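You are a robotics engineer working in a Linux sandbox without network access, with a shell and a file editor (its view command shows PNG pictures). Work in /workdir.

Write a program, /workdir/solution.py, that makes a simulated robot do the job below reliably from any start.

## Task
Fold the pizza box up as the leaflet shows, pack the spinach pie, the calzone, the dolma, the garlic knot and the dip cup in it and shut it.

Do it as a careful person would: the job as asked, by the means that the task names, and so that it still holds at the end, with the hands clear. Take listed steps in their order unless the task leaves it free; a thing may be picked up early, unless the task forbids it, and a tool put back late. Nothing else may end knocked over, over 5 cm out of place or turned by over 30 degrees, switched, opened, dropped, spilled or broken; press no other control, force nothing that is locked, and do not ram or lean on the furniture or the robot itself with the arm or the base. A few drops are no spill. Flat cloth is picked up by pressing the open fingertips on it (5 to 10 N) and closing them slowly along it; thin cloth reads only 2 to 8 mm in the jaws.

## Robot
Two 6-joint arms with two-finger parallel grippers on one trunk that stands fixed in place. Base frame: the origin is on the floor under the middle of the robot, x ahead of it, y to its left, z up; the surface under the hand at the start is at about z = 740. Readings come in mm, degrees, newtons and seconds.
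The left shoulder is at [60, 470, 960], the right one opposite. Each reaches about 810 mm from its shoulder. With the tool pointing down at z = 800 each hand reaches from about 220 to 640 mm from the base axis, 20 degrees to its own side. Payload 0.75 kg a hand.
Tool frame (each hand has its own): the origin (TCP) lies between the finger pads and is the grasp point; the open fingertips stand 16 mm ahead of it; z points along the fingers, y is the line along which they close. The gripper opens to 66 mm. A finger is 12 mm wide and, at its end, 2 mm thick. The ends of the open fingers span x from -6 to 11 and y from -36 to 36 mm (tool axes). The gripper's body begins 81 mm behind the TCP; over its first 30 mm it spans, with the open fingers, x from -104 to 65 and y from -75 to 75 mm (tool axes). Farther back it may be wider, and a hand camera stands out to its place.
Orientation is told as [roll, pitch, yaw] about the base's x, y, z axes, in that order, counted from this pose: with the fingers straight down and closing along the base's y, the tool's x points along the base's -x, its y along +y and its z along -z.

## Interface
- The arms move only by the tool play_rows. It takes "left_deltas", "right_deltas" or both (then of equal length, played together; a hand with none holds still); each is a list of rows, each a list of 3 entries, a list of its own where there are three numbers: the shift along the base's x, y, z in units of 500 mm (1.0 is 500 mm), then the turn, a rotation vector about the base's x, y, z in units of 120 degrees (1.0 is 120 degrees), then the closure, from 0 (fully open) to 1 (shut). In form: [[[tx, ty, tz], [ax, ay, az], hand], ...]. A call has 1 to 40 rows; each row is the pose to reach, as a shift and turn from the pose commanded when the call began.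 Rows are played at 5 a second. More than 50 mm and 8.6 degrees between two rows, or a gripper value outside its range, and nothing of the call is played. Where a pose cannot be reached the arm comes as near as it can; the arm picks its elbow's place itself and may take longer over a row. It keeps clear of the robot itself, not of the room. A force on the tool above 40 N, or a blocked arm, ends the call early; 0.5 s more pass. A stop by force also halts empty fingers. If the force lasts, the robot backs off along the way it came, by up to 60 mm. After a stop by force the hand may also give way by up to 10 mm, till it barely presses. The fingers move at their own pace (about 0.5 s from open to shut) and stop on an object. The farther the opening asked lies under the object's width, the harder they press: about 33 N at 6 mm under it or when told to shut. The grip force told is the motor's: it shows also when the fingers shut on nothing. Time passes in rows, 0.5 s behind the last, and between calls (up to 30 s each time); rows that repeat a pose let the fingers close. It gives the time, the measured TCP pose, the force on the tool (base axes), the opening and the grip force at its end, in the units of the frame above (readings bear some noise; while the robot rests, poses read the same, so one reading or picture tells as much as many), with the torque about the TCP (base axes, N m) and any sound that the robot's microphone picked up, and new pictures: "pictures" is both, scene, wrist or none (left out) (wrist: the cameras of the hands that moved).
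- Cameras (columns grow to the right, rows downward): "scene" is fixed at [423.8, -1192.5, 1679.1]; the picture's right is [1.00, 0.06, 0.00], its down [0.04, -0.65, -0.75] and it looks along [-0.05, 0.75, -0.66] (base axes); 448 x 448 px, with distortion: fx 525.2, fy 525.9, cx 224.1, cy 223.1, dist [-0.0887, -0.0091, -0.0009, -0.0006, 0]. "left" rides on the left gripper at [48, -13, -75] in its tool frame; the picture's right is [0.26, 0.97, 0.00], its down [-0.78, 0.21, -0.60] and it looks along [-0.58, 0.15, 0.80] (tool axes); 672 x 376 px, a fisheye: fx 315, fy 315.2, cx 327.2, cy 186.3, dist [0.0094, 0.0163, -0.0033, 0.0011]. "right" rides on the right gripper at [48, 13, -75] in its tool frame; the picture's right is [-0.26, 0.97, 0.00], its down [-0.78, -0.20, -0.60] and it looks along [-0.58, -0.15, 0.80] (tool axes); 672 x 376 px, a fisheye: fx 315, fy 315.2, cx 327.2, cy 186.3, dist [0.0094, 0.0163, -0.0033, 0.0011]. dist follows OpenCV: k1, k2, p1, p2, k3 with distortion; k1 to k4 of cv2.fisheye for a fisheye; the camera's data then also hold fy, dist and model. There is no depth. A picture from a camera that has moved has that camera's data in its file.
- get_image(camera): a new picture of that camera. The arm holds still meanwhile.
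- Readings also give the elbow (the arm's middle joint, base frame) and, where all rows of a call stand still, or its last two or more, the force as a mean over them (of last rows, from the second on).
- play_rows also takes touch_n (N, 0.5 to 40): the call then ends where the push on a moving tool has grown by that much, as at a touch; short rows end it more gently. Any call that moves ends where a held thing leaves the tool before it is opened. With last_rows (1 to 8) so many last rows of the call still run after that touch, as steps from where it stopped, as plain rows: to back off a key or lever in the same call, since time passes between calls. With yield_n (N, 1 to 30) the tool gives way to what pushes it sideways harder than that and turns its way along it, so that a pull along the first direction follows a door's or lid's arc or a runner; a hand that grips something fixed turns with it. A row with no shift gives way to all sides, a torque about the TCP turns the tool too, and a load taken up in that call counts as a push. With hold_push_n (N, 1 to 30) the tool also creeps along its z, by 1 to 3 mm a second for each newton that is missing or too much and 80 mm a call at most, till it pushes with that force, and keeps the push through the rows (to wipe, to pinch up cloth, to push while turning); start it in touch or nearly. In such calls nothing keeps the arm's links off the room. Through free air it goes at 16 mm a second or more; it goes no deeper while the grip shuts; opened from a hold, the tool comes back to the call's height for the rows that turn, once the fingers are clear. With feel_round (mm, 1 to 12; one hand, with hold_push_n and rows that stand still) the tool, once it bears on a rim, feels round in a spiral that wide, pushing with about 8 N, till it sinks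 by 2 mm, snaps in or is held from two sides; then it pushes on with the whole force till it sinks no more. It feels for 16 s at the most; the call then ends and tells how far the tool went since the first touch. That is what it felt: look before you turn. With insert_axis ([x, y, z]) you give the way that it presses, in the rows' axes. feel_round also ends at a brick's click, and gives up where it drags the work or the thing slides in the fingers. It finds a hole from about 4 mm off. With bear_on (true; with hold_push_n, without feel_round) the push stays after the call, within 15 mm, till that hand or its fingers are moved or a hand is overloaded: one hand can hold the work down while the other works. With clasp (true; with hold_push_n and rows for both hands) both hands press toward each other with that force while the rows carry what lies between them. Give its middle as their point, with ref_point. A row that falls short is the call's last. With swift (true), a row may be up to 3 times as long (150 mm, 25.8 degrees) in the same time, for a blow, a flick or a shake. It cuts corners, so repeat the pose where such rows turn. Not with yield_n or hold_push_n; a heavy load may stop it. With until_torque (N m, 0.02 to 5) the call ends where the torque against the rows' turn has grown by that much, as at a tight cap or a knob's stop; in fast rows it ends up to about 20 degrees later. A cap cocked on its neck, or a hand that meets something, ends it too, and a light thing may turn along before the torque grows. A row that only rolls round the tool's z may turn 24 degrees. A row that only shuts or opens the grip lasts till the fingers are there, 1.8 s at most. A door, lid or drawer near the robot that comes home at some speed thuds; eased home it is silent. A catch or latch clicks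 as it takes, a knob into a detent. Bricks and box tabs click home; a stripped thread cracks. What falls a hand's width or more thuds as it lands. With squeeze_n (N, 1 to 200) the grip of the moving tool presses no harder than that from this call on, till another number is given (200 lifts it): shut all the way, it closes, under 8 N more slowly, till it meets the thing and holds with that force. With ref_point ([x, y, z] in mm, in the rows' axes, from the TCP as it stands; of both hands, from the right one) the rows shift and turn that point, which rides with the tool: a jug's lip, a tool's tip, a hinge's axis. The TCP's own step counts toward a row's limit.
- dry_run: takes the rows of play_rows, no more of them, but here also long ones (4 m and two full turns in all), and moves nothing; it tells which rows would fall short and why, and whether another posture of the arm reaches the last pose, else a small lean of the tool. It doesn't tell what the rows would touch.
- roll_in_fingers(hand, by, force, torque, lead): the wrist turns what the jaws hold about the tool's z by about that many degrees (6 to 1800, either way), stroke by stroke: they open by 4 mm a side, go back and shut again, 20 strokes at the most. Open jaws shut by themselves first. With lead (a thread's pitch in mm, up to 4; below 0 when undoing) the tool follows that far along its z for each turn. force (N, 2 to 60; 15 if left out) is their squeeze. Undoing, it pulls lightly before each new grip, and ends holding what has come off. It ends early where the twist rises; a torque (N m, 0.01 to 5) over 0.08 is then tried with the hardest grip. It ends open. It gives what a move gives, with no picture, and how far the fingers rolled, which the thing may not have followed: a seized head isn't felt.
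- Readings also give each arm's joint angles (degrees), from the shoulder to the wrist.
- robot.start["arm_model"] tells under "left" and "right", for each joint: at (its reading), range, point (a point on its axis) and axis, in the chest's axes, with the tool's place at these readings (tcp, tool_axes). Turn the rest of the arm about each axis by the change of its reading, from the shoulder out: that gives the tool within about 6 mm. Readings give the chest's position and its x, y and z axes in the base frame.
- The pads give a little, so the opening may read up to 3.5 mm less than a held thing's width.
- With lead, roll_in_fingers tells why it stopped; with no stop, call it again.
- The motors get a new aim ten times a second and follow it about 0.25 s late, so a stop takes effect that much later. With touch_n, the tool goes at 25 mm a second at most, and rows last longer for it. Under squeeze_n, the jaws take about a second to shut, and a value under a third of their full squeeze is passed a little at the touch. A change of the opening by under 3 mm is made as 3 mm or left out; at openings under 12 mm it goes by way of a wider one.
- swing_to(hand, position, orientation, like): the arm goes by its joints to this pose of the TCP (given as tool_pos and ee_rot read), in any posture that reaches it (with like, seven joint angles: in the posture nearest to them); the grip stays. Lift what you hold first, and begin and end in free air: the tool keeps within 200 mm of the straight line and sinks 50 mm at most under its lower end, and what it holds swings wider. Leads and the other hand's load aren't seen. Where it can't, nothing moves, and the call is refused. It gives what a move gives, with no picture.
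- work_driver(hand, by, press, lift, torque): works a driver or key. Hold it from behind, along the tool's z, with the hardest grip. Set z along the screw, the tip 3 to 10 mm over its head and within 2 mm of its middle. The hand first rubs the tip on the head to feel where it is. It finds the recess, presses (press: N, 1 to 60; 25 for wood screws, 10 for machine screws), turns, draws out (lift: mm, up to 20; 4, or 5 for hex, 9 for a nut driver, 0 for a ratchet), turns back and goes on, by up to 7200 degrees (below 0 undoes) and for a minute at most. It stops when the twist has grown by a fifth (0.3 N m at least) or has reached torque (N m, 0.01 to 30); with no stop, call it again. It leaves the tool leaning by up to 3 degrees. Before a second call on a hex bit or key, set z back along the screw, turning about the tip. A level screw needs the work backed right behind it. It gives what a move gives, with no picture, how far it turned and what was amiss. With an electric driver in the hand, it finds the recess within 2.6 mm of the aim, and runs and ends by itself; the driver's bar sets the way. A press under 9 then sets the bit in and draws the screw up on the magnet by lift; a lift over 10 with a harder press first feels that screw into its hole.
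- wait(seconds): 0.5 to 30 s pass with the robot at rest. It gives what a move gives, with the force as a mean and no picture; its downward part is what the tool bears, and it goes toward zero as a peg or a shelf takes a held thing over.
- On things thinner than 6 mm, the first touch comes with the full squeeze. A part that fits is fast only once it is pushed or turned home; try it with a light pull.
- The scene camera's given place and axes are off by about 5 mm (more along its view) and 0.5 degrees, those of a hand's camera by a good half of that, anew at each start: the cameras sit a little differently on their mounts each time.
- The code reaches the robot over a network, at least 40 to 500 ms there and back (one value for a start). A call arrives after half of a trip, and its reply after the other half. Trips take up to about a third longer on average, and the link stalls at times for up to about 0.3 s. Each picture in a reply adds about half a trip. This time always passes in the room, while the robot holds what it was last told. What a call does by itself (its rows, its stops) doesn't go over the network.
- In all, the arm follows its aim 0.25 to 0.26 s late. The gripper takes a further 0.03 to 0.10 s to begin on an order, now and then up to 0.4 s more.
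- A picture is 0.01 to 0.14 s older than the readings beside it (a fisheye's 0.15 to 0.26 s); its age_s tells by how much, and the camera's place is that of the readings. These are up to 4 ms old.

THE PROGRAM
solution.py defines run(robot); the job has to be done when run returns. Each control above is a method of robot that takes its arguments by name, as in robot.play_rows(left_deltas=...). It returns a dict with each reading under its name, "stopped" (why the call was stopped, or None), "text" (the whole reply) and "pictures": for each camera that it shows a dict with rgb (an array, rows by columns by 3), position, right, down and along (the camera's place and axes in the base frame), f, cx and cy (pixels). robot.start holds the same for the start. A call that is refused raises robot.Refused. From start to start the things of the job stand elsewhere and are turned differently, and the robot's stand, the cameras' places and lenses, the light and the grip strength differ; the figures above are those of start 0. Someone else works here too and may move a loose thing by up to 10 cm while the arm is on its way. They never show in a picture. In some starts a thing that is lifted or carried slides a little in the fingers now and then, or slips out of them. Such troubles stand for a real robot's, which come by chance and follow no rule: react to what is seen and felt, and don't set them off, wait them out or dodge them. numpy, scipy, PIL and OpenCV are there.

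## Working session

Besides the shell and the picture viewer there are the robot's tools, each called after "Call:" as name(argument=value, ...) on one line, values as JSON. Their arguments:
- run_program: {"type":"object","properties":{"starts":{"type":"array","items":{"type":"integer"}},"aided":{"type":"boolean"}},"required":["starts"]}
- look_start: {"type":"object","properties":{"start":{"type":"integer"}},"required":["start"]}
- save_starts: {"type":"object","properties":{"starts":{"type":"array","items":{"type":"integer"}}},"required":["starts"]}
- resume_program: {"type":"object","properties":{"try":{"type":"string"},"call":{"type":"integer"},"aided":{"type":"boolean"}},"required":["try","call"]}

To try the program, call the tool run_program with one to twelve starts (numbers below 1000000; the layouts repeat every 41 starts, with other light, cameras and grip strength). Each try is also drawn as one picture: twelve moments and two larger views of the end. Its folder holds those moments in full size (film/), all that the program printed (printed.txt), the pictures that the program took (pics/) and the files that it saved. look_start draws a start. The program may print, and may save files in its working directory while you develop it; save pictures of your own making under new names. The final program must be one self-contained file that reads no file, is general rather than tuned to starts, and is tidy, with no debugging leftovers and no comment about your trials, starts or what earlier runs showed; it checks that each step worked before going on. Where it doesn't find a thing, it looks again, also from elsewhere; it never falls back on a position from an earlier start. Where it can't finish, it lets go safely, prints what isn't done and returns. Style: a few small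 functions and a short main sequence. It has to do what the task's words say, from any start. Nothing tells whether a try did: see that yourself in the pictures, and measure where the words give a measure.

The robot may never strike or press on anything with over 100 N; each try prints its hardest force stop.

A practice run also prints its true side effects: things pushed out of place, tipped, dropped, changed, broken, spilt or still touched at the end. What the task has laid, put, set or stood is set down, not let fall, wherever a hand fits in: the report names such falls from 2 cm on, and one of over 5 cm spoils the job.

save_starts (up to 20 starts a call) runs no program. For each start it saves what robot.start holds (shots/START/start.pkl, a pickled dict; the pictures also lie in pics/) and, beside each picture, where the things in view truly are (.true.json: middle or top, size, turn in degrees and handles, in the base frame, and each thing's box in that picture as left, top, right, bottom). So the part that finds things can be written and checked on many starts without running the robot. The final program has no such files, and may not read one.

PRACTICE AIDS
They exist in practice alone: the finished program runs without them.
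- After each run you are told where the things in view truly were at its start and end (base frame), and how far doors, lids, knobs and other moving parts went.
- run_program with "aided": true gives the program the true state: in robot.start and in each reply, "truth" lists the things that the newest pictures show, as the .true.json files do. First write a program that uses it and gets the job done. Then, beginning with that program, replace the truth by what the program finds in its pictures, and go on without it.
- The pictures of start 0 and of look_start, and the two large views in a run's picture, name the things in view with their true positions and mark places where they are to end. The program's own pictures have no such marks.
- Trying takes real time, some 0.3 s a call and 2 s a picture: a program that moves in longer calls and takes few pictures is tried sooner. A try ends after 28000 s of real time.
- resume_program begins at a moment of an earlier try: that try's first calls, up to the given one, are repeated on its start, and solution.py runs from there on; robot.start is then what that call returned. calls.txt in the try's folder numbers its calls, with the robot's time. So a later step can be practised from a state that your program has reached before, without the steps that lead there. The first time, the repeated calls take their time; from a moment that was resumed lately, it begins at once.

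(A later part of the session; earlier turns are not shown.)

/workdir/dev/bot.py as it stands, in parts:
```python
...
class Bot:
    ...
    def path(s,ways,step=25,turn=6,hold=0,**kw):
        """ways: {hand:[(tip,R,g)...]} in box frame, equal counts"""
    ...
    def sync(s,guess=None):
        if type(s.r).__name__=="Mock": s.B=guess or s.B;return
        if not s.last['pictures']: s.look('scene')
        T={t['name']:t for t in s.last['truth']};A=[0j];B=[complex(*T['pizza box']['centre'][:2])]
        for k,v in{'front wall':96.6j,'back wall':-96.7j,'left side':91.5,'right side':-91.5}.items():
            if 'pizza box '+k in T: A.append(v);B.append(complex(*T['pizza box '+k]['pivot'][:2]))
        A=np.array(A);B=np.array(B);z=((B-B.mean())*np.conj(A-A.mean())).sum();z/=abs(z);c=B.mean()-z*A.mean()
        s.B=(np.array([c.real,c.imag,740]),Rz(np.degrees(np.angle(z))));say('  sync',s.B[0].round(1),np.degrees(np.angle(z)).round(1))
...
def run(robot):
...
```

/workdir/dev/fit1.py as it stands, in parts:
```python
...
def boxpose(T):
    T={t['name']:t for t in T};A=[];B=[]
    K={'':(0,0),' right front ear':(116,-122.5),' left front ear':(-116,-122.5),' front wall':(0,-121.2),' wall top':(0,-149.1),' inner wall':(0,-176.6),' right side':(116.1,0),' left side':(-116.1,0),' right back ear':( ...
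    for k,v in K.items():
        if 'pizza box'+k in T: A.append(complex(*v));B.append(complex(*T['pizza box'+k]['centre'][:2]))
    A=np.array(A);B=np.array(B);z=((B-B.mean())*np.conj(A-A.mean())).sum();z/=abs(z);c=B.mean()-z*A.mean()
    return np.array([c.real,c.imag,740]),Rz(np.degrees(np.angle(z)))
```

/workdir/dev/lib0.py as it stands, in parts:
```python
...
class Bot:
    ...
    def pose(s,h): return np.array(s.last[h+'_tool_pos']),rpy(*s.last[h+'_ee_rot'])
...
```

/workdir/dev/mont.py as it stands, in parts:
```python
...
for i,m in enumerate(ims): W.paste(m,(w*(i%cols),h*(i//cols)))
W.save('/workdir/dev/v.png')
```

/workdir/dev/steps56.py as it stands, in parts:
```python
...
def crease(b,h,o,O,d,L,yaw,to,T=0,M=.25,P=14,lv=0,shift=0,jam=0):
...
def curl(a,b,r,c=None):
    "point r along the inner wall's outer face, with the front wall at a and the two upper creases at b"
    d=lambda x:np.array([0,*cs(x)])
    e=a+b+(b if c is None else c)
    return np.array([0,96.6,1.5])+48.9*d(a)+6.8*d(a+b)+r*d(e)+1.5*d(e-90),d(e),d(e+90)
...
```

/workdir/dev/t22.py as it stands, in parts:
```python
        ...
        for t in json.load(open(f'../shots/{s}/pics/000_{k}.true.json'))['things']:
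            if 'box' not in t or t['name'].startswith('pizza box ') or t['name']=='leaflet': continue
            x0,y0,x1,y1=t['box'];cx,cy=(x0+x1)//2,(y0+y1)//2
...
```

View /workdir/start0/pics/000_scene.png

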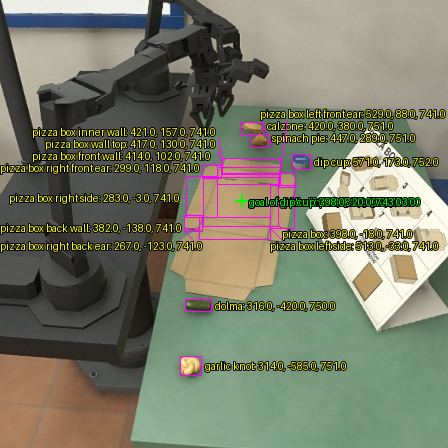

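View /workdir/dev/maps0.png

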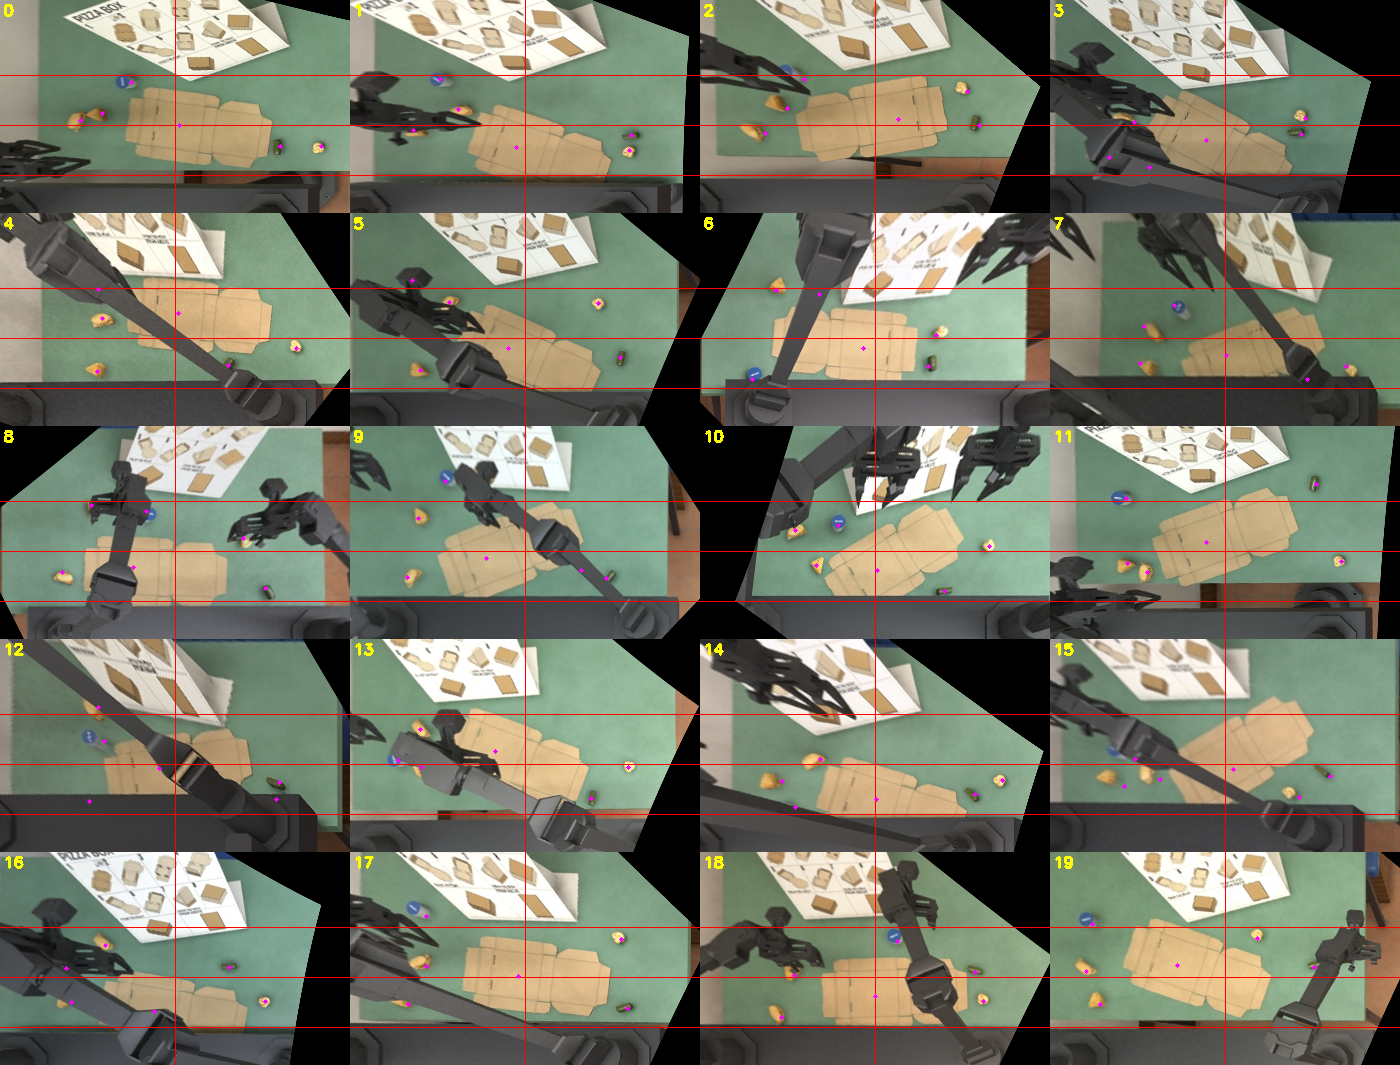

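View /workdir/dev/maps1.png

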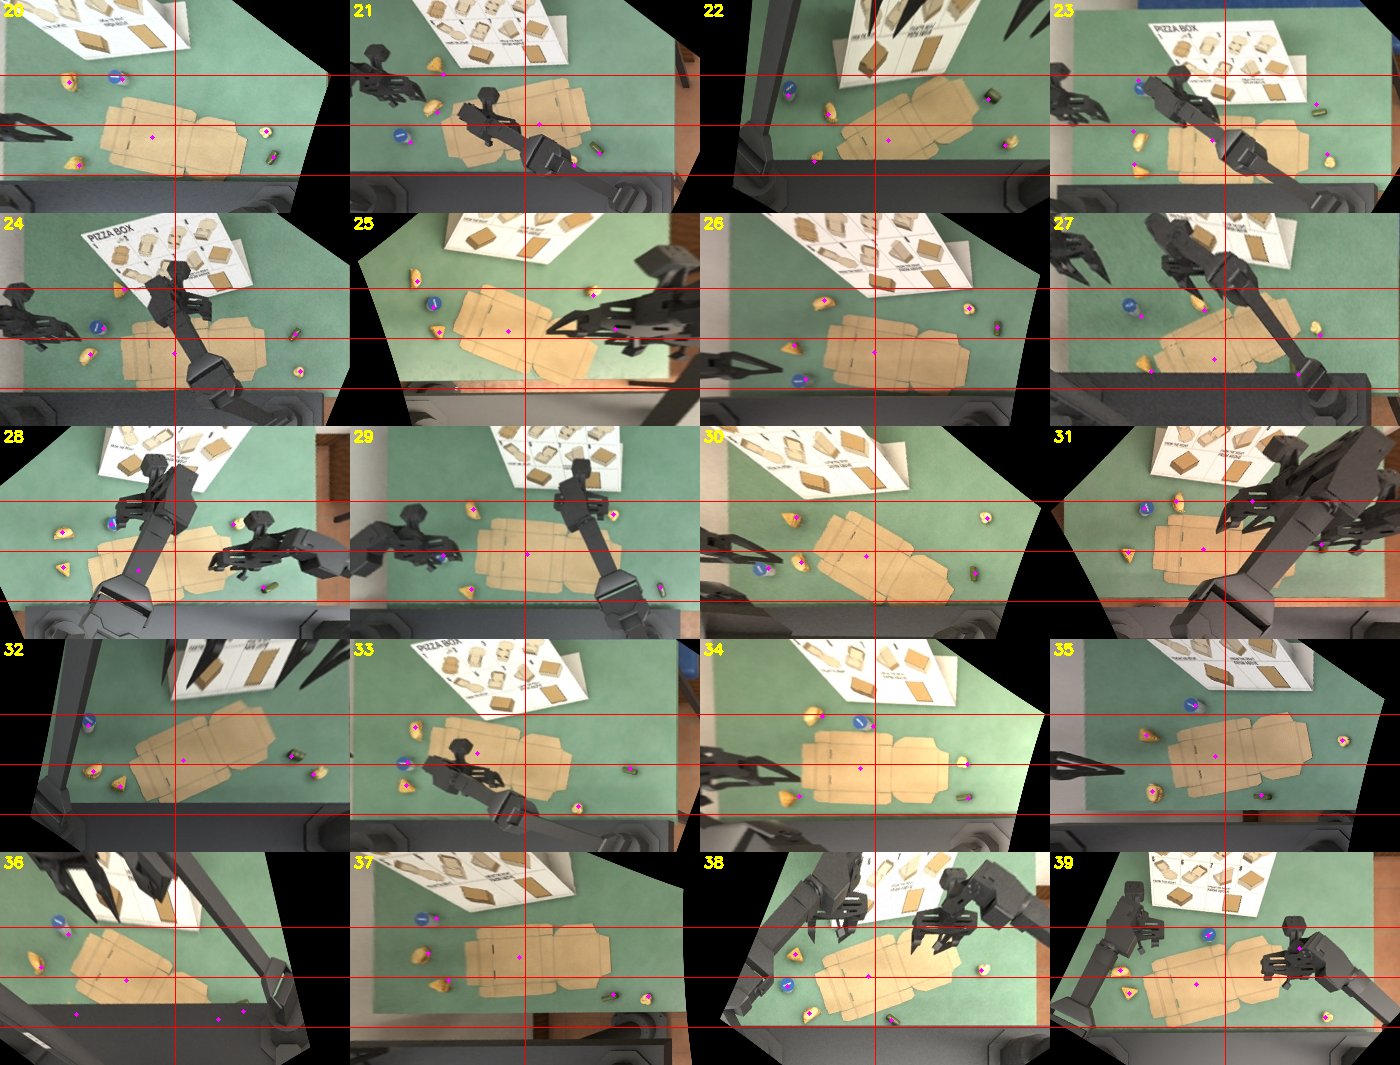

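```bash
mkdir -p /workdir/src; cd /workdir/src
cat > a_head.py <<'EOF'
"""Fold a pizza box from its flat blank, pack five things in it and shut it.

Units are mm, degrees and newtons. All is planned in the table frame: the base frame raised to the table top
and, where the blank's front points to the right, mirrored, so that the front always lies toward +y. The
"front" arm stands on that side, the "rear" arm on the lid's. The box frame has its origin in the middle of the
box's floor, x toward the side that is far from the robot and y toward the front wall.
"""
from collections import namedtuple
from copy import deepcopy

import cv2
import numpy as np
from scipy.spatial.transform import Rotation

X, Y, Z = np.eye(3)
NONE = np.zeros(3)
TABLE = 740 * Z
DOWN = np.diag([-1., 1, -1])    # the tool's axes with the fingers down, closing along y
TIP = np.array([2.5, 0, 16])    # the middle between the fingertips, in the tool frame
OPEN = 66


class Trouble(Exception):
    """A step cannot go on as planned."""


def unit(v):
    return v / (np.linalg.norm(v, axis=-1, keepdims=True) + 1e-12)


def cos_sin(angle):
    return np.cos(np.radians(angle)), np.sin(np.radians(angle))


def turn(rotvec):
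    return cv2.Rodrigues(np.radians(rotvec, dtype=float))[0]


def rotvec(R):
    return Rotation.from_matrix(R).as_rotvec(degrees=True)


def hand(yaw, lean_x=0, lean_y=0):
    """The tool pointing down, turned by yaw, its upper end then leaned toward +x and +y."""
    return turn([-lean_y, lean_x, 0]) @ turn(yaw * Z) @ DOWN


EOF
cat > b_arm.py <<'EOF'
# ---------------------------------------------------------------- arms

UPPER_ARM, FOREARM, WRIST_TO_TCP = np.array([59.5, 0, 300]), 300, 199.7
GIVE = np.array([.8, .2, .28, .7, .35, 1.])    # how far each joint gives, degrees per N m


class Arm:
    """One arm: its kinematics, where its readings are off, and how it trails its commands."""

    # Errors of the readings: joint zeros, shift of the base, joint flex under weight, camera's shift and turn.
    SPREAD = np.array([3] * 6 + [7] * 3 + [.001, .3, .5, .5, .5, .001] + [4] * 3 + [.3] * 3)

    def __init__(self, side, mirror, reply):
        self.side, self.name = side, 'left' if side * mirror > 0 else 'right'
        self.flip = np.diag([1., mirror, 1])
        self.shoulder = np.array([60., 470 * side, 220])
        self.error = np.zeros(len(self.SPREAD))
        self.read(reply)
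        self.opening = min(self.width, OPEN)
        self.halt()

    def read(self, reply):
        R = Rotation.from_euler('xyz', reply[self.name + '_ee_rot'], degrees=True).as_matrix() @ DOWN
        self.told = self.flip @ (reply[self.name + '_tool_pos'] - TABLE), self.flip @ R @ self.flip
        self.q = self.joints(*self.told)[0]
        self.width = reply[self.name + '_width']

    def halt(self):
        """Go on from where the arm has got to."""
        self.sent, self.goal, self.force = self.told, self.tip(), NONE
        self.q_goal, self.heading = self.q, np.zeros(6)

    def joints(self, tcp, R):
        """The joint angles for a pose, and how far inside its limits the arm stays (negative: outside)."""
        w = tcp - WRIST_TO_TCP * R[:, 2] - self.shoulder
        upper, crook = np.linalg.norm(UPPER_ARM), np.arctan2(UPPER_ARM[0], UPPER_ARM[2])
        bend = np.arccos(np.clip((w @ w - upper ** 2 - FOREARM ** 2) / (2 * upper * FOREARM), -1, 1))
        lift = np.arctan2(np.hypot(*w[:2]), w[2]) - np.arctan2(FOREARM * np.sin(bend), upper + FOREARM * np.cos(bend))
        q = np.degrees([np.arctan2(w[1], w[0]), lift - crook, bend + crook])
        W = (turn(q[0] * Z) @ turn((q[1] + q[2]) * Y)).T @ R
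        q = np.r_[q, np.degrees([np.arctan2(W[1, 2], W[0, 2]), np.arccos(W[2, 2]), np.arctan2(W[2, 1], -W[2, 0])])]
        return q, min(upper + FOREARM - 6 - np.linalg.norm(w), 69.5 - q[1], 125 - q[4], q[4] - 8, 172 - abs(q[5]))

    def chain(self, q):
        """The tool's pose at these joint angles, each joint's axis, and a point on that axis."""
        p, R, axes, points = self.shoulder, np.eye(3), [], []
        for angle, axis, link in zip(q, (Z, Y, Y, Z, Y, Z), (NONE, UPPER_ARM, FOREARM * Z, NONE, NONE, NONE)):
            axes.append(R @ axis)
            points.append(p)
            R = R @ turn(angle * axis)
            p = p + R @ link
        return p + WRIST_TO_TCP * R[:, 2], R, np.array(axes), np.array(points)

    def weight(self, q):
        """The torque (N m) that the links' weight puts on each joint."""
        _, R, axes, points = self.chain(q)
        middles = np.array([(points[1] + points[2]) / 2, (points[2] + points[3]) / 2, points[3] + 100 * R[:, 2]])
        borne = np.triu(np.tile([7.85, 6.87, 8.83], (3, 1)))[[0, 0, 1, 2, 2, 2]]
        lever = (borne @ middles - borne.sum(1, keepdims=True) * points) / 1000
        return lever[:, 0] * axes[:, 1] - lever[:, 1] * axes[:, 0]

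    def true_pose(self, q, error):
        p, R = self.chain(q + error[:6] + error[9:15] * self.weight(q))[:2]
        return p + error[6:9], R

    def tip(self):
        p, R = self.true_pose(self.q, self.error)
        return p + R @ TIP, R

    def solve(self, tip, R):
        """The joint readings with which the fingertips are truly at a pose, and the room left to the limits."""
        q = self.joints(tip - R @ TIP - self.error[6:9], R)[0] - self.error[:6]
        q = q - self.error[9:15] * self.weight(q)
        room = self.joints(tip - R @ TIP - self.error[6:9], R)[1]
        return q, min(room, 69.5 - q[1], 125 - q[4], 172 - abs(q[5]))

    def aim(self, tip, R, force):
        """The command that, against sag and friction, brings the fingertips to a pose and pushes there."""
        q, room = self.solve(tip, R)
        if room < 0:
            raise Trouble(f'the {self.name} arm does not reach {tip.round()}')
        self.heading, self.q_goal = np.clip(self.heading + (q - self.q_goal) / .08, -1, 1), q
        load = self.weight(q)
        sag = load * [0, .11, .23, .1, .22, 0] + [0, .2, -.2, 0, -.08, 0]
        friction = load * [0, .07, .11, 0, 0, 0] + [.1, .25, .03, .15, .17, .15]
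        axes, points = self.chain(q)[2:]
        push = np.cross(axes, tip - points) @ force / 1000
        return self.chain(q + GIVE * push - sag + friction * self.heading)[:2]

    def camera(self, view, error):
        p, R = self.true_pose(view.q, error)
        return p + R @ (view.mount[0] + error[15:18]), R @ turn(error[18:]) @ view.mount[1]


class Tripod:
    """What carries the scene camera."""

    SPREAD = np.array([7] * 3 + [.6] * 3)
    name, q, told = 'scene', None, (NONE, np.eye(3))

    def __init__(self, mirror):
        self.flip, self.error = np.diag([1., mirror, 1]), np.zeros(6)

    def camera(self, view, error):
        return view.mount[0] + error[:3], turn(error[3:]) @ view.mount[1]


EOF
cat > c_view.py <<'EOF'
# ---------------------------------------------------------------- pictures

def sample(image, uv):
    """The image's values at pixel positions of any shape; 0 outside it."""
    grid = np.float32(uv).reshape(len(uv), -1, 2)
    values = cv2.remap(np.float32(image), grid, None, cv2.INTER_LINEAR)
    return values.reshape(uv.shape[:-1] + image.shape[2:])


class View:
    """A picture, its camera, and its colours as they differ from the table's."""

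    def __init__(self, picture, carrier):
        self.picture, self.carrier, self.q = picture, carrier, carrier.q
        p, R = carrier.told
        axes = carrier.flip @ np.array([picture['right'], picture['down'], picture['along']]).T
        self.mount = R.T @ (carrier.flip @ (picture['position'] - TABLE) - p), R.T @ axes
        self.slip = np.zeros(6)    # what the carrier's errors leave unexplained in this one picture
        self.place()
        rgb = cv2.GaussianBlur(np.float32(picture['rgb']), (0, 0), .7) + 4
        greenish = (rgb[..., 1] > 1.1 * rgb[..., 0]) & (rgb[..., 1] > .95 * rgb[..., 2]) & (rgb[..., 1] > 60)
        rgb /= np.median(rgb[greenish], axis=0) if greenish.any() else 128
        red, green, blue = np.moveaxis(rgb, 2, 0)
        self.warm, self.blue, self.light = np.log(red / green), np.log(blue / green), np.log(green)
        self.redness = red - green
        self.table = (abs(self.warm) < .12) & (abs(self.blue) < .11) & (self.light > -1)
        self.card = (self.warm > .22) & (self.blue < -.02) & (self.light > -.9)

    def place(self):
        p, axes = self.carrier.camera(self, self.carrier.error)
        self.eye, self.axes = p + self.slip[:3], turn(self.slip[3:]) @ axes

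    def pixels(self, seen):
        """The pixels of points given in the camera's axes."""
        c, k = self.picture, self.picture['dist']
        x, y, z = np.moveaxis(seen, -1, 0)
        if c['model'] == 'fisheye':
            r = np.hypot(x, y) + 1e-9
            angle = np.arctan2(r, z)
            scale = angle * np.polyval([*k[3::-1], 1], angle ** 2) / r
            x, y = x * scale, y * scale
        else:
            x, y = x / z, y / z
            r2 = np.minimum(x * x + y * y, 1)
            scale = np.polyval([k[4], k[1], k[0], 1], r2) + 2 * (k[2] * y + k[3] * x)
            x, y = x * scale + k[3] * r2, y * scale + k[2] * r2
        return np.stack([c['f'] * x + c['cx'], c['fy'] * y + c['cy']], -1)

    def project(self, points):
        return self.pixels((points - self.eye) @ self.axes)

    def cover(self, polygons):
        """The pixels that these polygons cover."""
        mask = np.zeros(self.table.shape, np.uint8)
        for polygon in polygons:
            cv2.fillPoly(mask, [np.int32(self.project(polygon) * 8)], 1, shift=3)
        return mask

    def votes(self):
        return np.float32(self.card) - self.table


EOF
cat > d_box.py <<'EOF'
# ---------------------------------------------------------------- the box

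Panel = namedtuple('Panel', 'parent hinge out rim along')


def panel(parent, out, corners):
    """A panel of the flat blank. Its first corner lies on its crease; `out` points away from that."""
    corners = np.array([(x, y, 1.5) for x, y in corners])
    rim, along = [], []
    for a, b in zip(corners, np.roll(corners, -1, 0)):
        count = int(np.linalg.norm(b - a) / 6) + 1
        rim += list(np.linspace(a, b, count, endpoint=False))
        along += [NONE] + [unit(b - a)] * (count - 1)
    return Panel(parent, corners[0], out, np.array(rim), np.array(along))


def blank():
    def across(*half):
        return half + tuple((-x, y) for x, y in half[::-1])

    panels = {
        'floor': panel(None, X, across((91.5, -96.7), (91.5, 96.6))),
        'front wall': panel('floor', Y, across((91.5, 96.6), (91.5, 145.5))),
        'wall top': panel('front wall', Y, across((87.6, 145.5), (87.6, 152.3))),
        'inner wall': panel('wall top', Y, across((87.6, 152.3), (87.6, 198), (67, 198), (64, 201), (34, 201), (31, 198))),
        'back wall': panel('floor', -Y, across((91.5, -96.7), (91.5, -145.7))),
        'lid': panel('back wall', -Y, across((87, -145.7), (87, -328.5))),
        'flap': panel('lid', -Y, across((84.3, -328.5), (74.3, -368.5)))}
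    for s, name in ((1, 'far'), (-1, 'near')):
        for part, parent, out, corners in (
                ('side', 'floor', s * X, ((91.5, -93.3), (140.7, -93.3), (140.7, 93.3), (91.5, 93.3))),
                ('front ear', name + ' side', Y, ((94, 93.3), (138.7, 93.3), (138.7, 136.5), (127.5, 151.6), (94, 151.6))),
                ('back ear', name + ' side', -Y, ((94, -93.3), (138.7, -93.3), (138.7, -133.5), (127.5, -148.6), (94, -148.6))),
                ('wing', 'lid', s * X, ((87, -147), (99.5, -156), (111.5, -168.3), (120.8, -183), (126.6, -198),
                                        (126.6, -304), (87, -323.5)))):
            panels[f'{name} {part}'] = panel(parent, out, [(s * x, y) for x, y in corners])
    return panels


PANELS = blank()
CREASES = list(PANELS)[1:]


class Box:
    """Where the box lies and how far each crease is folded."""

    def __init__(self, x=0., y=0., yaw=0.):
        self.pose = np.array([x, y, yaw], float)
        self.angle = dict.fromkeys(CREASES, 0.)

    def frame(self):
        return np.array([*self.pose[:2], 0]), turn(self.pose[2] * Z)

    def placed(self, frame=None):
        """For each panel, the shift and turn that take it from the flat blank to where it is now."""
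        moves = {'floor': frame or self.frame()}
        for name in CREASES:
            part = PANELS[name]
            shift, R = moves[part.parent]
            fold = turn(self.angle[name] * np.cross(part.out, Z))
            moves[name] = shift + R @ (part.hinge - fold @ part.hinge), R @ fold
        return moves

    def faces(self, frame=None):
        return [shift + (PANELS[name].rim + half * Z) @ R.T
                for name, (shift, R) in self.placed(frame).items() for half in (-1.5, 1.5)]

    def rims(self):
        """Points on the panels' rims: place, direction, panel's normal, and motion per degree of each crease."""
        moves, rows = self.placed(), []
        for name, (shift, R) in moves.items():
            points = shift + PANELS[name].rim @ R.T
            motion, carrier = np.zeros((len(points), len(CREASES), 3)), name
            while carrier != 'floor':
                part, (origin, Q) = PANELS[carrier], moves[carrier]
                axis = np.radians(Q @ np.cross(part.out, Z))
                motion[:, CREASES.index(carrier)] = np.cross(axis, points - origin - Q @ part.hinge)
                carrier = part.parent
            rows.append((points, PANELS[name].along @ R.T, np.tile(R[:, 2], (len(points), 1)), motion))
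        return [np.concatenate(column) for column in zip(*rows)]


EOF
cat > e_fit.py <<'EOF'
def match_outline(view, rims, faces, reach):
    """Look, within `reach` pixels of the box's expected outline, for steps from card to table.

    Returns which rim points have one, how far off it is (pixels), and the pixels that each moves per mm.
    """
    points, along, normal = rims[:3]
    uv, mask = view.project(points), view.cover(faces)
    out = unit(view.project(points + along) - uv) @ [[0, 1], [-1, 0]]
    half = abs(((view.project(points + 1.5 * normal) - uv) * out).sum(1))[:, None]
    out *= 1 - 2 * (sample(mask, uv + (half + 2) * out) > .5)[:, None]
    edge = uv + half * out
    free = sum(sample(mask, edge + k * out) for k in (2, 4, 6)) < .5
    index = np.flatnonzero(free & along.any(1) & (sample(mask, edge - 3 * out) > .5))
    if not len(index):
        return index, np.zeros(0), np.zeros((0, 3))
    steps = np.arange(-reach, reach + .1, .5)

    def profile(image, shift):
        return sample(image, edge[index, None] + (steps + shift)[:, None] * out[index, None])

    drop = profile(view.redness, -1) - profile(view.redness, 1)
    score = drop * (profile(view.card, -3) > .5) * (profile(view.table, 3.5) > .5) / (1 + (steps / reach) ** 2)
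    peak = (abs(steps - steps[score.argmax(1), None]) <= 1.5) * np.maximum(drop - .04, 0) ** 2
    found = score.max(1) > .05
    index, offset = index[found], (peak @ steps)[found] / peak.sum(1)[found]
    gain = [((view.project(points[index] + axis) - uv[index]) * out[index]).sum(1) for axis in (X, Y, Z)]
    return index, offset, np.transpose(gain)


def camera_motion(view):
    """The camera's shift and turn for one unit of each of its carrier's errors."""
    carrier = view.carrier
    p, axes = carrier.camera(view, carrier.error)
    moved = [carrier.camera(view, carrier.error + step) for step in .01 * np.eye(len(carrier.error))]
    return np.array([np.r_[q - p, rotvec(other @ axes.T)] for q, other in moved]).T / .01


def fingertip_offsets(view):
    """Where the open fingers' outer corners show in the plane of their tips, less where they belong."""
    offsets = []
    for s in (1, -1):
        grid = np.stack(np.broadcast_arrays(np.arange(-8, 20, .1)[:, None], s * np.arange(22, 48, .1), TIP[2]), -1)
        value = sample(view.picture['rgb'].max(2), view.pixels((grid - view.mount[0]) @ view.mount[1]))
        _, labels, stats, _ = cv2.connectedComponentsWithStats(np.uint8(value <= np.percentile(value, [5, 60]).mean()))
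        i, j = np.nonzero(labels == 1 + stats[1:, cv2.CC_STAT_AREA].argmax())
        corner = np.argsort(i - j)[-30:]
        offsets.append(grid[i[corner], j[corner], :2].mean(0) - [7.9, 33.6 * s])
    return np.array(offsets)


class Gauge:
    """Fits the box, and with it the errors of arms and cameras, to the box's outline in pictures."""

    SLIP = np.array([.8] * 3 + [.12] * 3)

    def __init__(self, carriers):
        self.carriers = carriers
        ends = np.cumsum([len(c.SPREAD) for c in carriers])
        self.slot = {c: slice(end - len(c.SPREAD), end) for c, end in zip(carriers, ends)}
        self.known = np.diag(np.concatenate([c.SPREAD for c in carriers]) ** -2.)
        self.errors = np.zeros(ends[-1])

    def adopt(self, errors):
        for carrier, slot in self.slot.items():
            carrier.error = errors[slot]

    def sight_fingers(self, views):
        """Learn how a hand's camera sits, from where the fingertips show in its pictures."""
        J, offsets = np.zeros((4, len(self.errors))), np.median([fingertip_offsets(v) for v in views], axis=0)
        for s, rows in ((1, J[:2]), (-1, J[2:])):
            ray = np.array([7.9, 33.6 * s, TIP[2]]) - views[0].mount[0]
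            onto_plane = (np.eye(3) - np.outer(ray, Z) / ray[2])[:2]
            rows[:, self.slot[views[0].carrier]][:, 15:] = -onto_plane @ np.c_[np.eye(3), np.radians(np.cross(np.eye(3), ray).T)]
        self.known = self.known + J.T @ J / .15 ** 2
        self.errors = self.errors + np.linalg.solve(self.known, J.T @ (offsets.ravel() - J @ self.errors) / .15 ** 2)
        self.adopt(self.errors)

    def fit(self, box, views, doubt, reaches):
        """Fit `box` in place. `doubt` is how far each crease may be from its present angle.

        Returns the outline's support (matched points), and the errors with what is then known of them.
        """
        n, m = len(self.errors), 3 + len(CREASES)
        start = np.r_[self.errors, box.pose, list(box.angle.values()), np.zeros(6 * len(views))]
        prior = np.diag(np.r_[np.ones(n), 100, 100, 30, [doubt[c] for c in CREASES], np.tile(self.SLIP, len(views))] ** -2.)
        prior[:n, :n] = self.known
        x, motions = start.copy(), [camera_motion(view) for view in views]
        for reach in reaches:
            A, b, support = prior.copy(), prior @ (start - x), []
            rims, faces = box.rims(), box.faces()
            for i, view in enumerate(views):
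                view.slip = x[n + m + 6 * i:][:6]
                view.place()
                index, offset, gain = match_outline(view, rims, faces, reach)
                points, J = rims[0][index], np.zeros((len(index), len(x)))
                camera = -np.c_[gain, np.radians(np.cross(points - view.eye, gain))].reshape(-1, 6)
                J[:, self.slot[view.carrier]] = camera @ motions[i]
                J[:, n:n + 3] = np.c_[gain[:, :2], np.radians(np.cross(points - box.frame()[0], gain)[:, 2])]
                J[:, n + 3:n + m] = np.einsum('pck,pk->pc', rims[3][index], gain)
                J[:, n + m + 6 * i:][:, :6] = camera
                weight = 1 / (1 + reach ** 2 / 16) / (1 + (4 * offset / reach) ** 2)
                A += J.T @ (J * weight[:, None])
                b += J.T @ (offset * weight)
                support.append((abs(offset) < 1.2).sum())
            x = x + np.linalg.solve(A, b)
            self.adopt(x[:n])
            box.pose, box.angle = x[n:n + 3], dict(zip(CREASES, x[n + 3:n + m]))
        self.adopt(self.errors)
        self.cov = np.linalg.inv(A)
        return np.array(support), (x[:n], np.linalg.inv(self.cov[:n, :n]))

    def learn(self, errors, known):
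        self.errors, self.known = errors, known
        self.adopt(errors)


MAP_STEP = 4
MAP = np.stack(np.broadcast_arrays(np.arange(0, 900., MAP_STEP)[:, None], np.arange(-720, 720., MAP_STEP), 0.), -1)


def search(box, views, yaws):
    """The pose at which the box's plan best covers the card that the pictures show on the table."""
    seen = sum(sample(view.votes(), view.project(MAP)) for view in views) * np.float32(MAP[..., 0] > 150)
    size, best = 110, (-np.inf, None)
    seen = cv2.copyMakeBorder(np.tanh(seen / 2), *[size] * 4, cv2.BORDER_CONSTANT, value=0)
    for yaw in yaws:
        plan = np.zeros((2 * size + 1,) * 2, np.uint8)
        for face in box.faces((NONE, turn(yaw * Z))):
            cv2.fillPoly(plan, [np.int32(np.round(face[:, 1::-1] / MAP_STEP)) + size], 1)
        plan = np.float32(2. * plan - cv2.dilate(plan, cv2.getStructuringElement(cv2.MORPH_ELLIPSE, (17, 17))))
        _, score, _, (j, i) = cv2.minMaxLoc(cv2.matchTemplate(seen, plan, cv2.TM_CCORR))
        if score > best[0]:
            best = score, np.array([*MAP[i, j, :2], yaw])
    return best[1]


EOF
cat > ../dev/core.py <<'EOF'
import glob,pickle,sys,time,json
exec(''.join(open(f).read() for f in sorted(glob.glob('/workdir/src/[a-y]_*.py'))))
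np.set_printoptions(suppress=True,precision=2,linewidth=200)
def truthbox(T,m=1):
    T={t['name']:t for t in T};A=[];B=[]
    if 'pizza box' in T: A.append(0j);B.append(complex(*T['pizza box']['centre'][:2]))
    for k,v in{'front wall':96.6j,'back wall':-96.7j,'left side':91.5,'right side':-91.5}.items():
        if 'pizza box '+k in T: A.append(v);B.append(complex(*T['pizza box '+k]['pivot'][:2]))
    if len(A)<2: return None
    A=np.array(A);B=np.array(B);z=((B-B.mean())*np.conj(A-A.mean())).sum();z/=abs(z);c=B.mean()-z*A.mean()
    yaw=np.degrees(np.angle(z))
    b=Box(c.real,m*c.imag,yaw if m>0 else (180-yaw+180)%360-180)
    for n in CREASES:
        k=n.replace('far','left' if m>0 else 'right').replace('near','right' if m>0 else 'left').replace('wing','lid wing').replace('flap','lid flap')
        b.angle[n]=T.get('pizza box '+k,{}).get('now',np.nan)
    return b
def draw(view,box,reach=4,sc=1):
    im=cv2.resize(view.picture['rgb'],None,fx=sc,fy=sc,interpolation=cv2.INTER_CUBIC)
    rims=box.rims();i,o,g=match_outline(view,rims,box.faces(),reach);uv=view.project(rims[0])
    P=lambda p:tuple(int(x) for x in np.round((p+.5)*sc-.5))
    for p in uv: cv2.circle(im,P(p),0,(0,0,255),-1)
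    for p,e in zip(uv[i],o): cv2.circle(im,P(p),1,(255,255,0) if abs(e)<1.2 else (255,0,0),-1)
    return im
def show(ims,cols,name='/workdir/dev/v.png'):
    h=max(i.shape[0] for i in ims);w=max(i.shape[1] for i in ims);W=np.zeros((h*-(-len(ims)//cols),w*cols,3),'u1')
    for k,i in enumerate(ims): W[k//cols*h:,k%cols*w:][:i.shape[0],:i.shape[1]]=i
    cv2.imwrite(name,W[...,::-1])
EOF
cd ../dev; cat > u1.py <<'EOF'
from core import *
for run in('010_start0','010_start17'):
    L=pickle.load(open(f'../runs/{run}/log.pkl','rb'))
    F,K,S=Arm(1,1,L[0]),Arm(-1,1,L[0]),Tripod(1);V=[]
    for r in L:
        for c in(F,K,S):
            if c.name in r['pictures']:
                if c is not S:c.read(r)
                V.append(View(r['pictures'][c.name],c))
    print(len(V),[v.carrier.name[0] for v in V])
    t=time.time();G=Gauge([F,K,S]);box=Box();box.pose=search(box,V,range(-180,180,5));print(box.pose,time.time()-t)
    for a in(F,K): G.sight_fingers([v for v in V if v.carrier is a]);print(a.error[15:])
    sup,post=G.fit(box,V,dict.fromkeys(CREASES,.1),(45,35,25,16,10,6,4,3,3));G.learn(*post)
    print(sup,box.pose,time.time()-t);print(F.error,K.error,S.error,sep='\n');print(np.std([v.slip for v in V],0))
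    print(truthbox(json.load(open(f'../shots/{run[9:]}/pics/000_scene.true.json'))['things']).pose)
show([draw(v,box) for v in V[2:26:6]],2)
EOF
python u1.py; python t14.py
```

```text
32 ['l', 'l', 'l', 'l', 'l', 'l', 'l', 'l', 'l', 'l', 'l', 'l', 'l', 'l', 'l', 'l', 'r', 'r', 'r', 'r', 'r', 'r', 'r', 'r', 'r', 'r', 'r', 'r', 'r', 'r', 'r', 'r']
[400. -20. -10.] 0.9608216285705566
[-1.56  0.9   4.56 -0.05  0.    0.12]
[-1.07 -1.89 -0.72  0.04 -0.01 -0.03]
[126 123 133 129 131 153 113 122 126 103 121 105 127 111  82  83 153 133  42 114  43 105 121  93 119  76 115 136 107  56  58 121] [404.26 -15.48  -6.7 ] 4.413593292236328
[ 1.69 -0.17 -0.12 -2.7  -0.22 -0.99  2.35 -1.31  0.65  0.   -0.04  0.35 -0.1  -0.08  0.   -1.56  0.89  4.68 -0.08 -0.04  0.09]
[ 2.1  -0.1  -0.16 -3.89 -3.69 -0.6  -2.37  1.28 -2.12  0.    0.04 -0.1   0.15 -0.12  0.   -0.8  -1.8  -0.64  0.08 -0.15 -0.03]
[0. 0. 0. 0. 0. 0.]
[0.28 0.34 0.29 0.04 0.04 0.06]
[398.2  -17.98  -7.46]
32 ['l', 'l', 'l', 'l', 'l', 'l', 'l', 'l', 'l', 'l', 'l', 'l', 'l', 'l', 'l', 'l', 'r', 'r', 'r', 'r', 'r', 'r', 'r', 'r', 'r', 'r', 'r', 'r', 'r', 'r', 'r', 'r']
[412.  36. -10.] 0.8472645282745361
[ 0.72 -3.02  0.1   0.12  0.01 -0.2 ]
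[-1.72  2.43  0.83 -0.11 -0.01  0.16]
[150 130 137  46 132 134 133 151 123 115 128 124 139 110 124  81 153  94 132 122  46  92 103 102 130 115 137 121 113 152  66 126] [400.56  26.88  -6.14] 4.318785190582275
[ 1.38 -0.6  -0.09 -4.32  0.14  1.41  1.38  0.75 -2.98 -0.   -0.01  0.22  0.1   0.03 -0.    0.57 -3.35  0.2  -0.07  0.05 -0.27]
[-0.11  0.16 -0.31  0.61  0.01 -1.42 -1.32 -0.71 -0.6  -0.    0.    0.01 -0.09 -0.01 -0.   -1.81  2.35  0.62 -0.16  0.11  0.14]
[0. 0. 0. 0. 0. 0.]
[0.4  0.37 0.34 0.04 0.04 0.06]
[401.    27.12  -6.02]
start0 left [-1.02, -0.15, -0.35, 2.6, -0.11, 0.92, 1.88, -0.94, 0.87, 0.0, -0.04, 0.4, -0.08, -0.31, 0.0, -1.54, 1.16, 4.27, -0.08, -0.03, 0.05] rms [1.  1.4 1.  0.2 0.3 0.2] [-0.17  0.06 -0.21 -0.02] chi 1.23
start0 right [1.32, -1.59, 0.84, -3.95, -3.91, -0.53, -11.96, 6.64, -4.04, 0.0, 0.13, -0.05, 0.22, -0.02, 0.0, -0.63, -1.9, -0.81, 0.09, -0.19, -0.05] rms [0.9 2.3 0.5 0.2 0.2 0.2] [-0.36  0.29  0.06  0.18] chi 1.42
start17 left [-1.44, -0.81, -0.13, 4.23, 0.19, -1.46, 2.27, -1.42, -3.15, 0.0, -0.0, 0.29, 0.3, -0.08, 0.0, 0.62, -2.96, 0.02, -0.03, 0.09, -0.27] rms [1.1 0.9 1.3 0.1 0.4 0.2] [-0.07 -0.17 -0.15 -0.01] chi 1.22
start17 right [-0.21, 0.7, -0.99, 0.48, 0.06, -1.41, -2.11, -0.75, 0.58, 0.0, -0.03, 0.12, -0.1, 0.09, 0.0, -1.56, 2.53, 0.61, -0.14, 0.03, 0.15] rms [1.3 1.2 0.6 0.1 0.2 0.2] [-0.45  0.3   0.11 -0.02] chi 1.45
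```

View /workdir/dev/v.png

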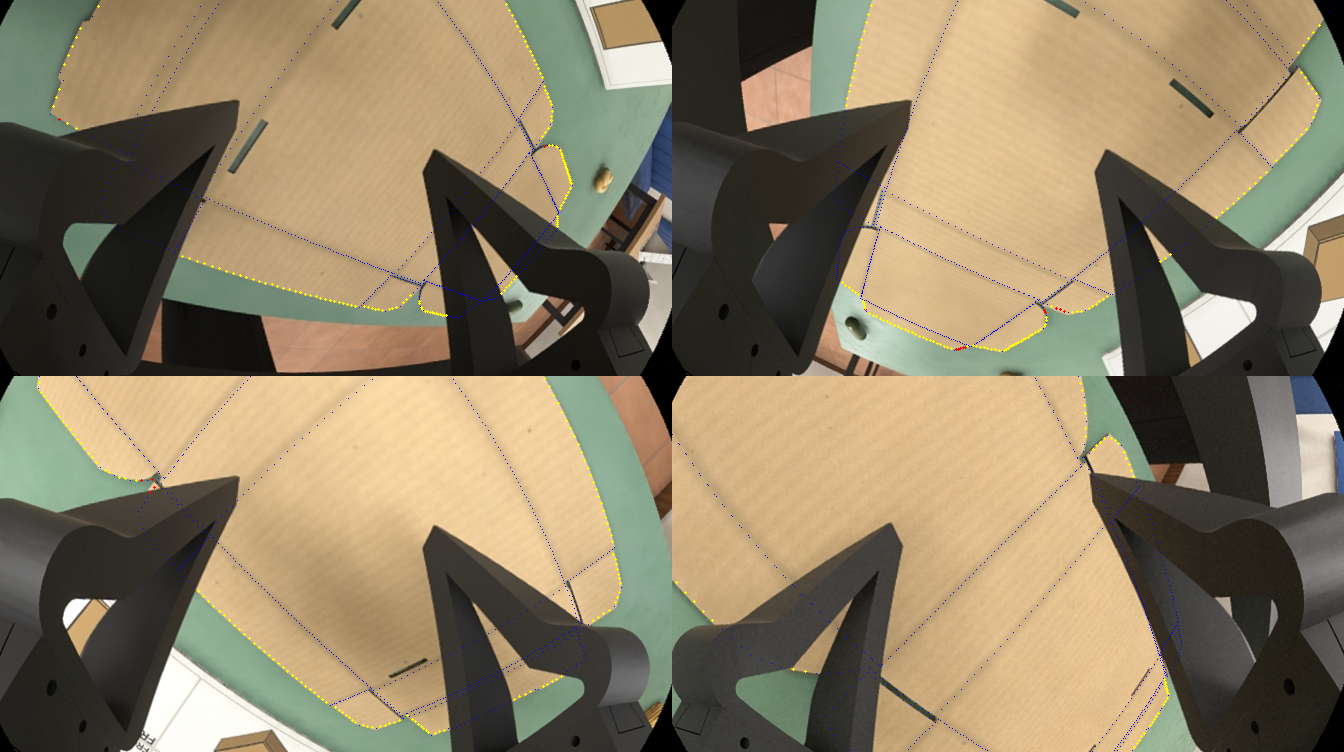

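```bash
cd /workdir/dev; cat t13.py | head -40; tail -25 ../runs/010_start0/solution.py; python - <<'EOF'
import pickle
d=pickle.load(open('../shots/0/start.pkl','rb'));print(d['arm_model']['left'])
EOF
```

```text
from geo import *
for h in('left','right'):
    C=[];P=[]
    for s in range(40):
        st=pickle.load(open(f'../shots/{s}/start.pkl','rb'))
        c=toolcam(st['pictures'][h],np.array(st[h+'_tool_pos']),rpy(*st[h+'_ee_rot']))
        C.append(corners(c)[:,:2].ravel());P.append(c['position'])
    C=np.array(C);P=np.array(P);print(h,np.median(C,0),C.mean(0),C.std(0),P.mean(0),P.std(0));print(C[0],C[17]);print(np.sort(C[:,0]-C[:,2]).round(1))
    print(np.corrcoef(P[:,0],C[:,0])[0,1],np.corrcoef(P[:,1],C[:,1]+C[:,3])[0,1])
for run in('010_start0','010_start17'):
    L=pickle.load(open(f'../runs/{run}/log.pkl','rb'))
    for h in('left','right'):
        C=np.array([corners(toolcam(r['pictures'][h],np.array(r[h+'_tool_pos']),rpy(*r[h+'_ee_rot'])))[:,:2].ravel() for r in L if h in r['pictures']])
        print(run,h,np.median(C,0),np.percentile(C,75,0)-np.percentile(C,25,0))
OFF0={'left':[-1.1,0,.6,2.8,-.3,.7],'right':[2.9,-1.5,1.7,-3.5,-4.4,.7]}
B0=(np.array([398,-18,740.]),Rz(-7.4))
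def run(robot):
    b=Bot(robot,OFF0,B0)
    try: main(b)
    finally: b.save()
def main(b):
    rng=np.random.default_rng(2)
    for a in b.a.values(): a.off[:]=0
    T={t['name']:t for t in b.last['truth']};c=np.array(T['pizza box']['centre'])
    b.B=(np.array([0,0,740.]),np.eye(3))
    b.swing('left',[330,400,950],rpy(0,0,-20));b.swing('right',[330,-400,950],rpy(0,0,20))
    for h,s in(('left',1),('right',-1)):
        n=0;P=[]
        while n<16:
            p=np.array([rng.uniform(270,500),c[1]-80+s*rng.uniform(-40,220),rng.uniform(50,130)])
            R=hand(-s*rng.uniform(-60,170),rng.normal(-5,20),s*rng.normal(15,20))
            q,sp=ik(h,p+[0,0,740]-R@TIP,R)
            d=R@[-.58,.15*s,.8];hit=p+R@[48,0,-91];hit=hit-d*hit[2]/d[2]
            if sp<20 or q[4]<18 or R[2,2]>-.72 or abs(q[3])>80 or abs(q[5])>150 or d[2]>-.6 or np.linalg.norm(hit[:2]-c[:2]+[0,60])>110: continue
            n+=1;P.append((q[5],p,R))
        for _,p,R in sorted(P,key=lambda t:t[0]):
            b.go(h,p,R,hold=2,pictures='wrist')
        b.go(h,p*[1,1,0]+[0,0,200],hand(-s*80))
        b.go(h,[330,s*400,210],hand(-s*20))
{'at': [52.99, 22.03, 0.0, 75.92, 0.17, 83.04, 52.73], 'range': [[-175.0, 175.0], [-104.0, 70.0], [0.0, 0.0], [2.0, 178.0], [-175.0, 175.0], [-105.0, 126.0], [-175.0, 175.0]], 'point': [[60.0, 470.0, -48.0], [60.0, 470.0, 0.0], [60.0, 470.0, 0.0], [161.0, 336.1, 255.8], [280.2, 177.9, 228.1], [339.8, 98.8, 214.2], [338.4, 100.1, 109.5]], 'axis': [[0.0, 0.0, -1.0], [0.7986, 0.6019, 0.0], [0.0, 0.0, 0.0], [0.7986, 0.6019, 0.0], [-0.5961, 0.7909, 0.1384], [0.7983, 0.6022, -0.003], [0.0129, -0.0121, 0.9998]], 'slides': [False, False, False, False, False, False, False], 'tcp': [337.3, 101.2, 14.5], 'tool_axes': [[-0.9999, 0.0033, 0.0121], [0.0034, 0.9999, 0.012], [-0.0121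, 0.0121, -0.9999]]}
```

```bash
cd /workdir/dev; cat > u2.py <<'EOF'
from core import *
from scipy.optimize import least_squares
import os
if not os.path.exists('poses.pkl'):
  D={}
  for run in('010_start0','010_start17'):
    L=pickle.load(open(f'../runs/{run}/log.pkl','rb'))
    F,K,S=Arm(1,1,L[0]),Arm(-1,1,L[0]),Tripod(1);V=[]
    for r in L:
        for c in(F,K):
            prev=c.q.copy();c.read(r)
            if c.name in r['pictures']:
                V.append(View(r['pictures'][c.name],c));V[-1].dir=np.sign(c.q-prev)
    G=Gauge([F,K,S]);box=Box();box.pose=search(box,V,range(-180,180,5))
    for a in(F,K): G.sight_fingers([v for v in V if v.carrier is a])
    sup,post=G.fit(box,V,dict.fromkeys(CREASES,.1),(45,35,25,16,10,6,4,3,3));G.learn(*post)
    tb=truthbox(json.load(open(f'../shots/{run[9:]}/pics/000_scene.true.json'))['things'])
    G.SLIP=np.array([20]*3+[3]*3);G.known=np.eye(48)*1e8;out=[]
    for v in V:
        b=deepcopy(box)
        # free camera, fixed box
        for reach in(8,5,3,3,3):
            v.place();rims=box.rims();i,o,g=match_outline(v,rims,box.faces(),reach)
            J=-np.c_[g,np.radians(np.cross(rims[0][i]-v.eye,g))];w=1/(1+(4*o/reach)**2);A=J.T@(J*w[:,None])
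            v.slip=v.slip+np.linalg.solve(A+np.eye(6)*1e-3,J.T@(w*o))
        v.place();c,Q=box.frame();c2,Q2=tb.frame();M=Q2@Q.T
        if len(i)>70: out.append((v.carrier.side,v.q,v.dir,v.mount,c2+M@(v.eye-c),M@v.axes,A,np.median(abs(o)),v.carrier.error[15:]))
    D[run]=(L[0],out)
  pickle.dump(D,open('poses.pkl','wb'))
D=pickle.load(open('poses.pkl','rb'))
print(np.median([o[7] for d in D.values() for o in d[1]]))
def model(a,x,q,d,mount,mer,pr):
    t=a.weight(q);qq=q+x[:6]+x[9:15]*t+x[15:21]*d+x[21:27]*np.tanh(t/.15)
    p,R=a.shoulder+x[6:9],turn([*x[27:29],0])
    for k,(an,ax,l) in enumerate(zip(qq,(Z,Y,Y,Z,Y,Z),(NONE,UPPER_ARM+x[29:32],FOREARM*Z+x[32:35],NONE,NONE,WRIST_TO_TCP*Z+x[35:38]))):
        R=R@turn(an*ax)
        if k==1:R=R@turn([x[38],0,x[39]])
        if k==5:R=R@turn([x[40],x[41],0])
        p=p+R@l
    return p+R@(mount[0]+mer[:3]),R@turn(mer[3:]+x[42:45])@mount[1]
base=np.r_[[3]*6,[7]*3,.001,.3,.5,.5,.5,.001,[.001]*27,[.1]*3]
for name,sl,val in(('base',slice(0,0),0),('backlash',slice(15,21),.3),('gravplay',slice(21,27),.5),('tilt',slice(27,29),1),('links',slice(29,35),2),('tcp',slice(35,38),3),('skew',slice(38,40),1),('flange',slice(40,42),1),('notrans',slice(6,9),.01)):
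    pr=base.copy();pr[sl]=val;line=[]
    for run,(r0,out) in D.items():
        for s in(1,-1):
            a=Arm(s,1,r0);O=[o for o in out if o[0]==s]
            W=[np.linalg.cholesky(np.linalg.inv(np.linalg.inv(o[6])*.3+np.diag([.3]*3+[.05]*3)**2)).T for o in O]
            def res(x):
                x=x*pr;e=[]
                for o,w in zip(O,W):
                    p,R=model(a,x,o[1],o[2],o[3],o[8],pr);e.append(w@np.r_[p-o[4],rotvec(R@o[5].T)])
                return np.r_[np.ravel(e),x/pr]
            x=np.zeros(45)
            for it in range(3):
                r=res(x);J=np.array([res(x+e*1e-3)-r for e in np.eye(45)]).T/1e-3;x=x-np.linalg.lstsq(J,r,rcond=None)[0]
            r=res(x);line.append('%5.0f/%d'%((r@r)+np.linalg.slogdet(J.T@J)[1],6*len(O))+' '+str((x*pr)[sl].round(2)))
    print(name,*line)
EOF
python u2.py
```

```text
0.11959422192661022
base   481/96 []   316/72 []   439/90 []   338/84 []
backlash   510/96 [ 0.02  0.    0.01 -0.01  0.03  0.01]   311/72 [-0.03  0.01 -0.   -0.12 -0.04  0.  ]   459/90 [-0.01 -0.   -0.02 -0.06 -0.    0.03]   369/84 [ 0.01 -0.01 -0.01 -0.04 -0.01 -0.03]
gravplay   482/96 [ 0.   -0.   -0.01  0.02 -0.17  0.  ]   322/72 [-0.   -0.02  0.    0.07 -0.06 -0.  ]   445/90 [ 0.   -0.02 -0.01  0.07 -0.05  0.  ]   341/84 [-0.    0.01 -0.02  0.16  0.01 -0.  ]
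tilt   456/96 [-0.43 -0.64]   322/72 [-0.28  0.21]   410/90 [-0.52 -0.74]   341/84 [ 0.33 -0.3 ]
links   464/96 [-0.16 -1.88 -0.55  0.   -1.88 -0.75]   311/72 [-0.18  0.76 -0.4  -0.57  0.76  1.35]   420/90 [-0.2  -1.82 -1.14  2.38 -1.82 -0.45]   339/84 [ 0.08  0.23  0.26 -0.81  0.23  1.38]
tcp   440/96 [-0.6  1.  -0.5]   298/72 [ 1.05  0.61 -1.71]   388/90 [-0.38  0.87 -1.98]   327/84 [ 0.84  0.34 -2.1 ]
skew   483/96 [ 0.19 -0.18]   326/72 [ 0.05 -0.08]   447/90 [0.02 0.08]   348/84 [-0.01  0.08]
flange   459/96 [-0.29 -0.18]   310/72 [-0.14  0.23]   419/90 [-0.3  -0.15]   340/84 [-0.08  0.16]
notrans   503/96 [ 0. -0.  0.]  1327/72 [-0.01  0.   -0.01]   487/90 [-0.  0. -0.]   351/84 [-0. -0. -0.]
```

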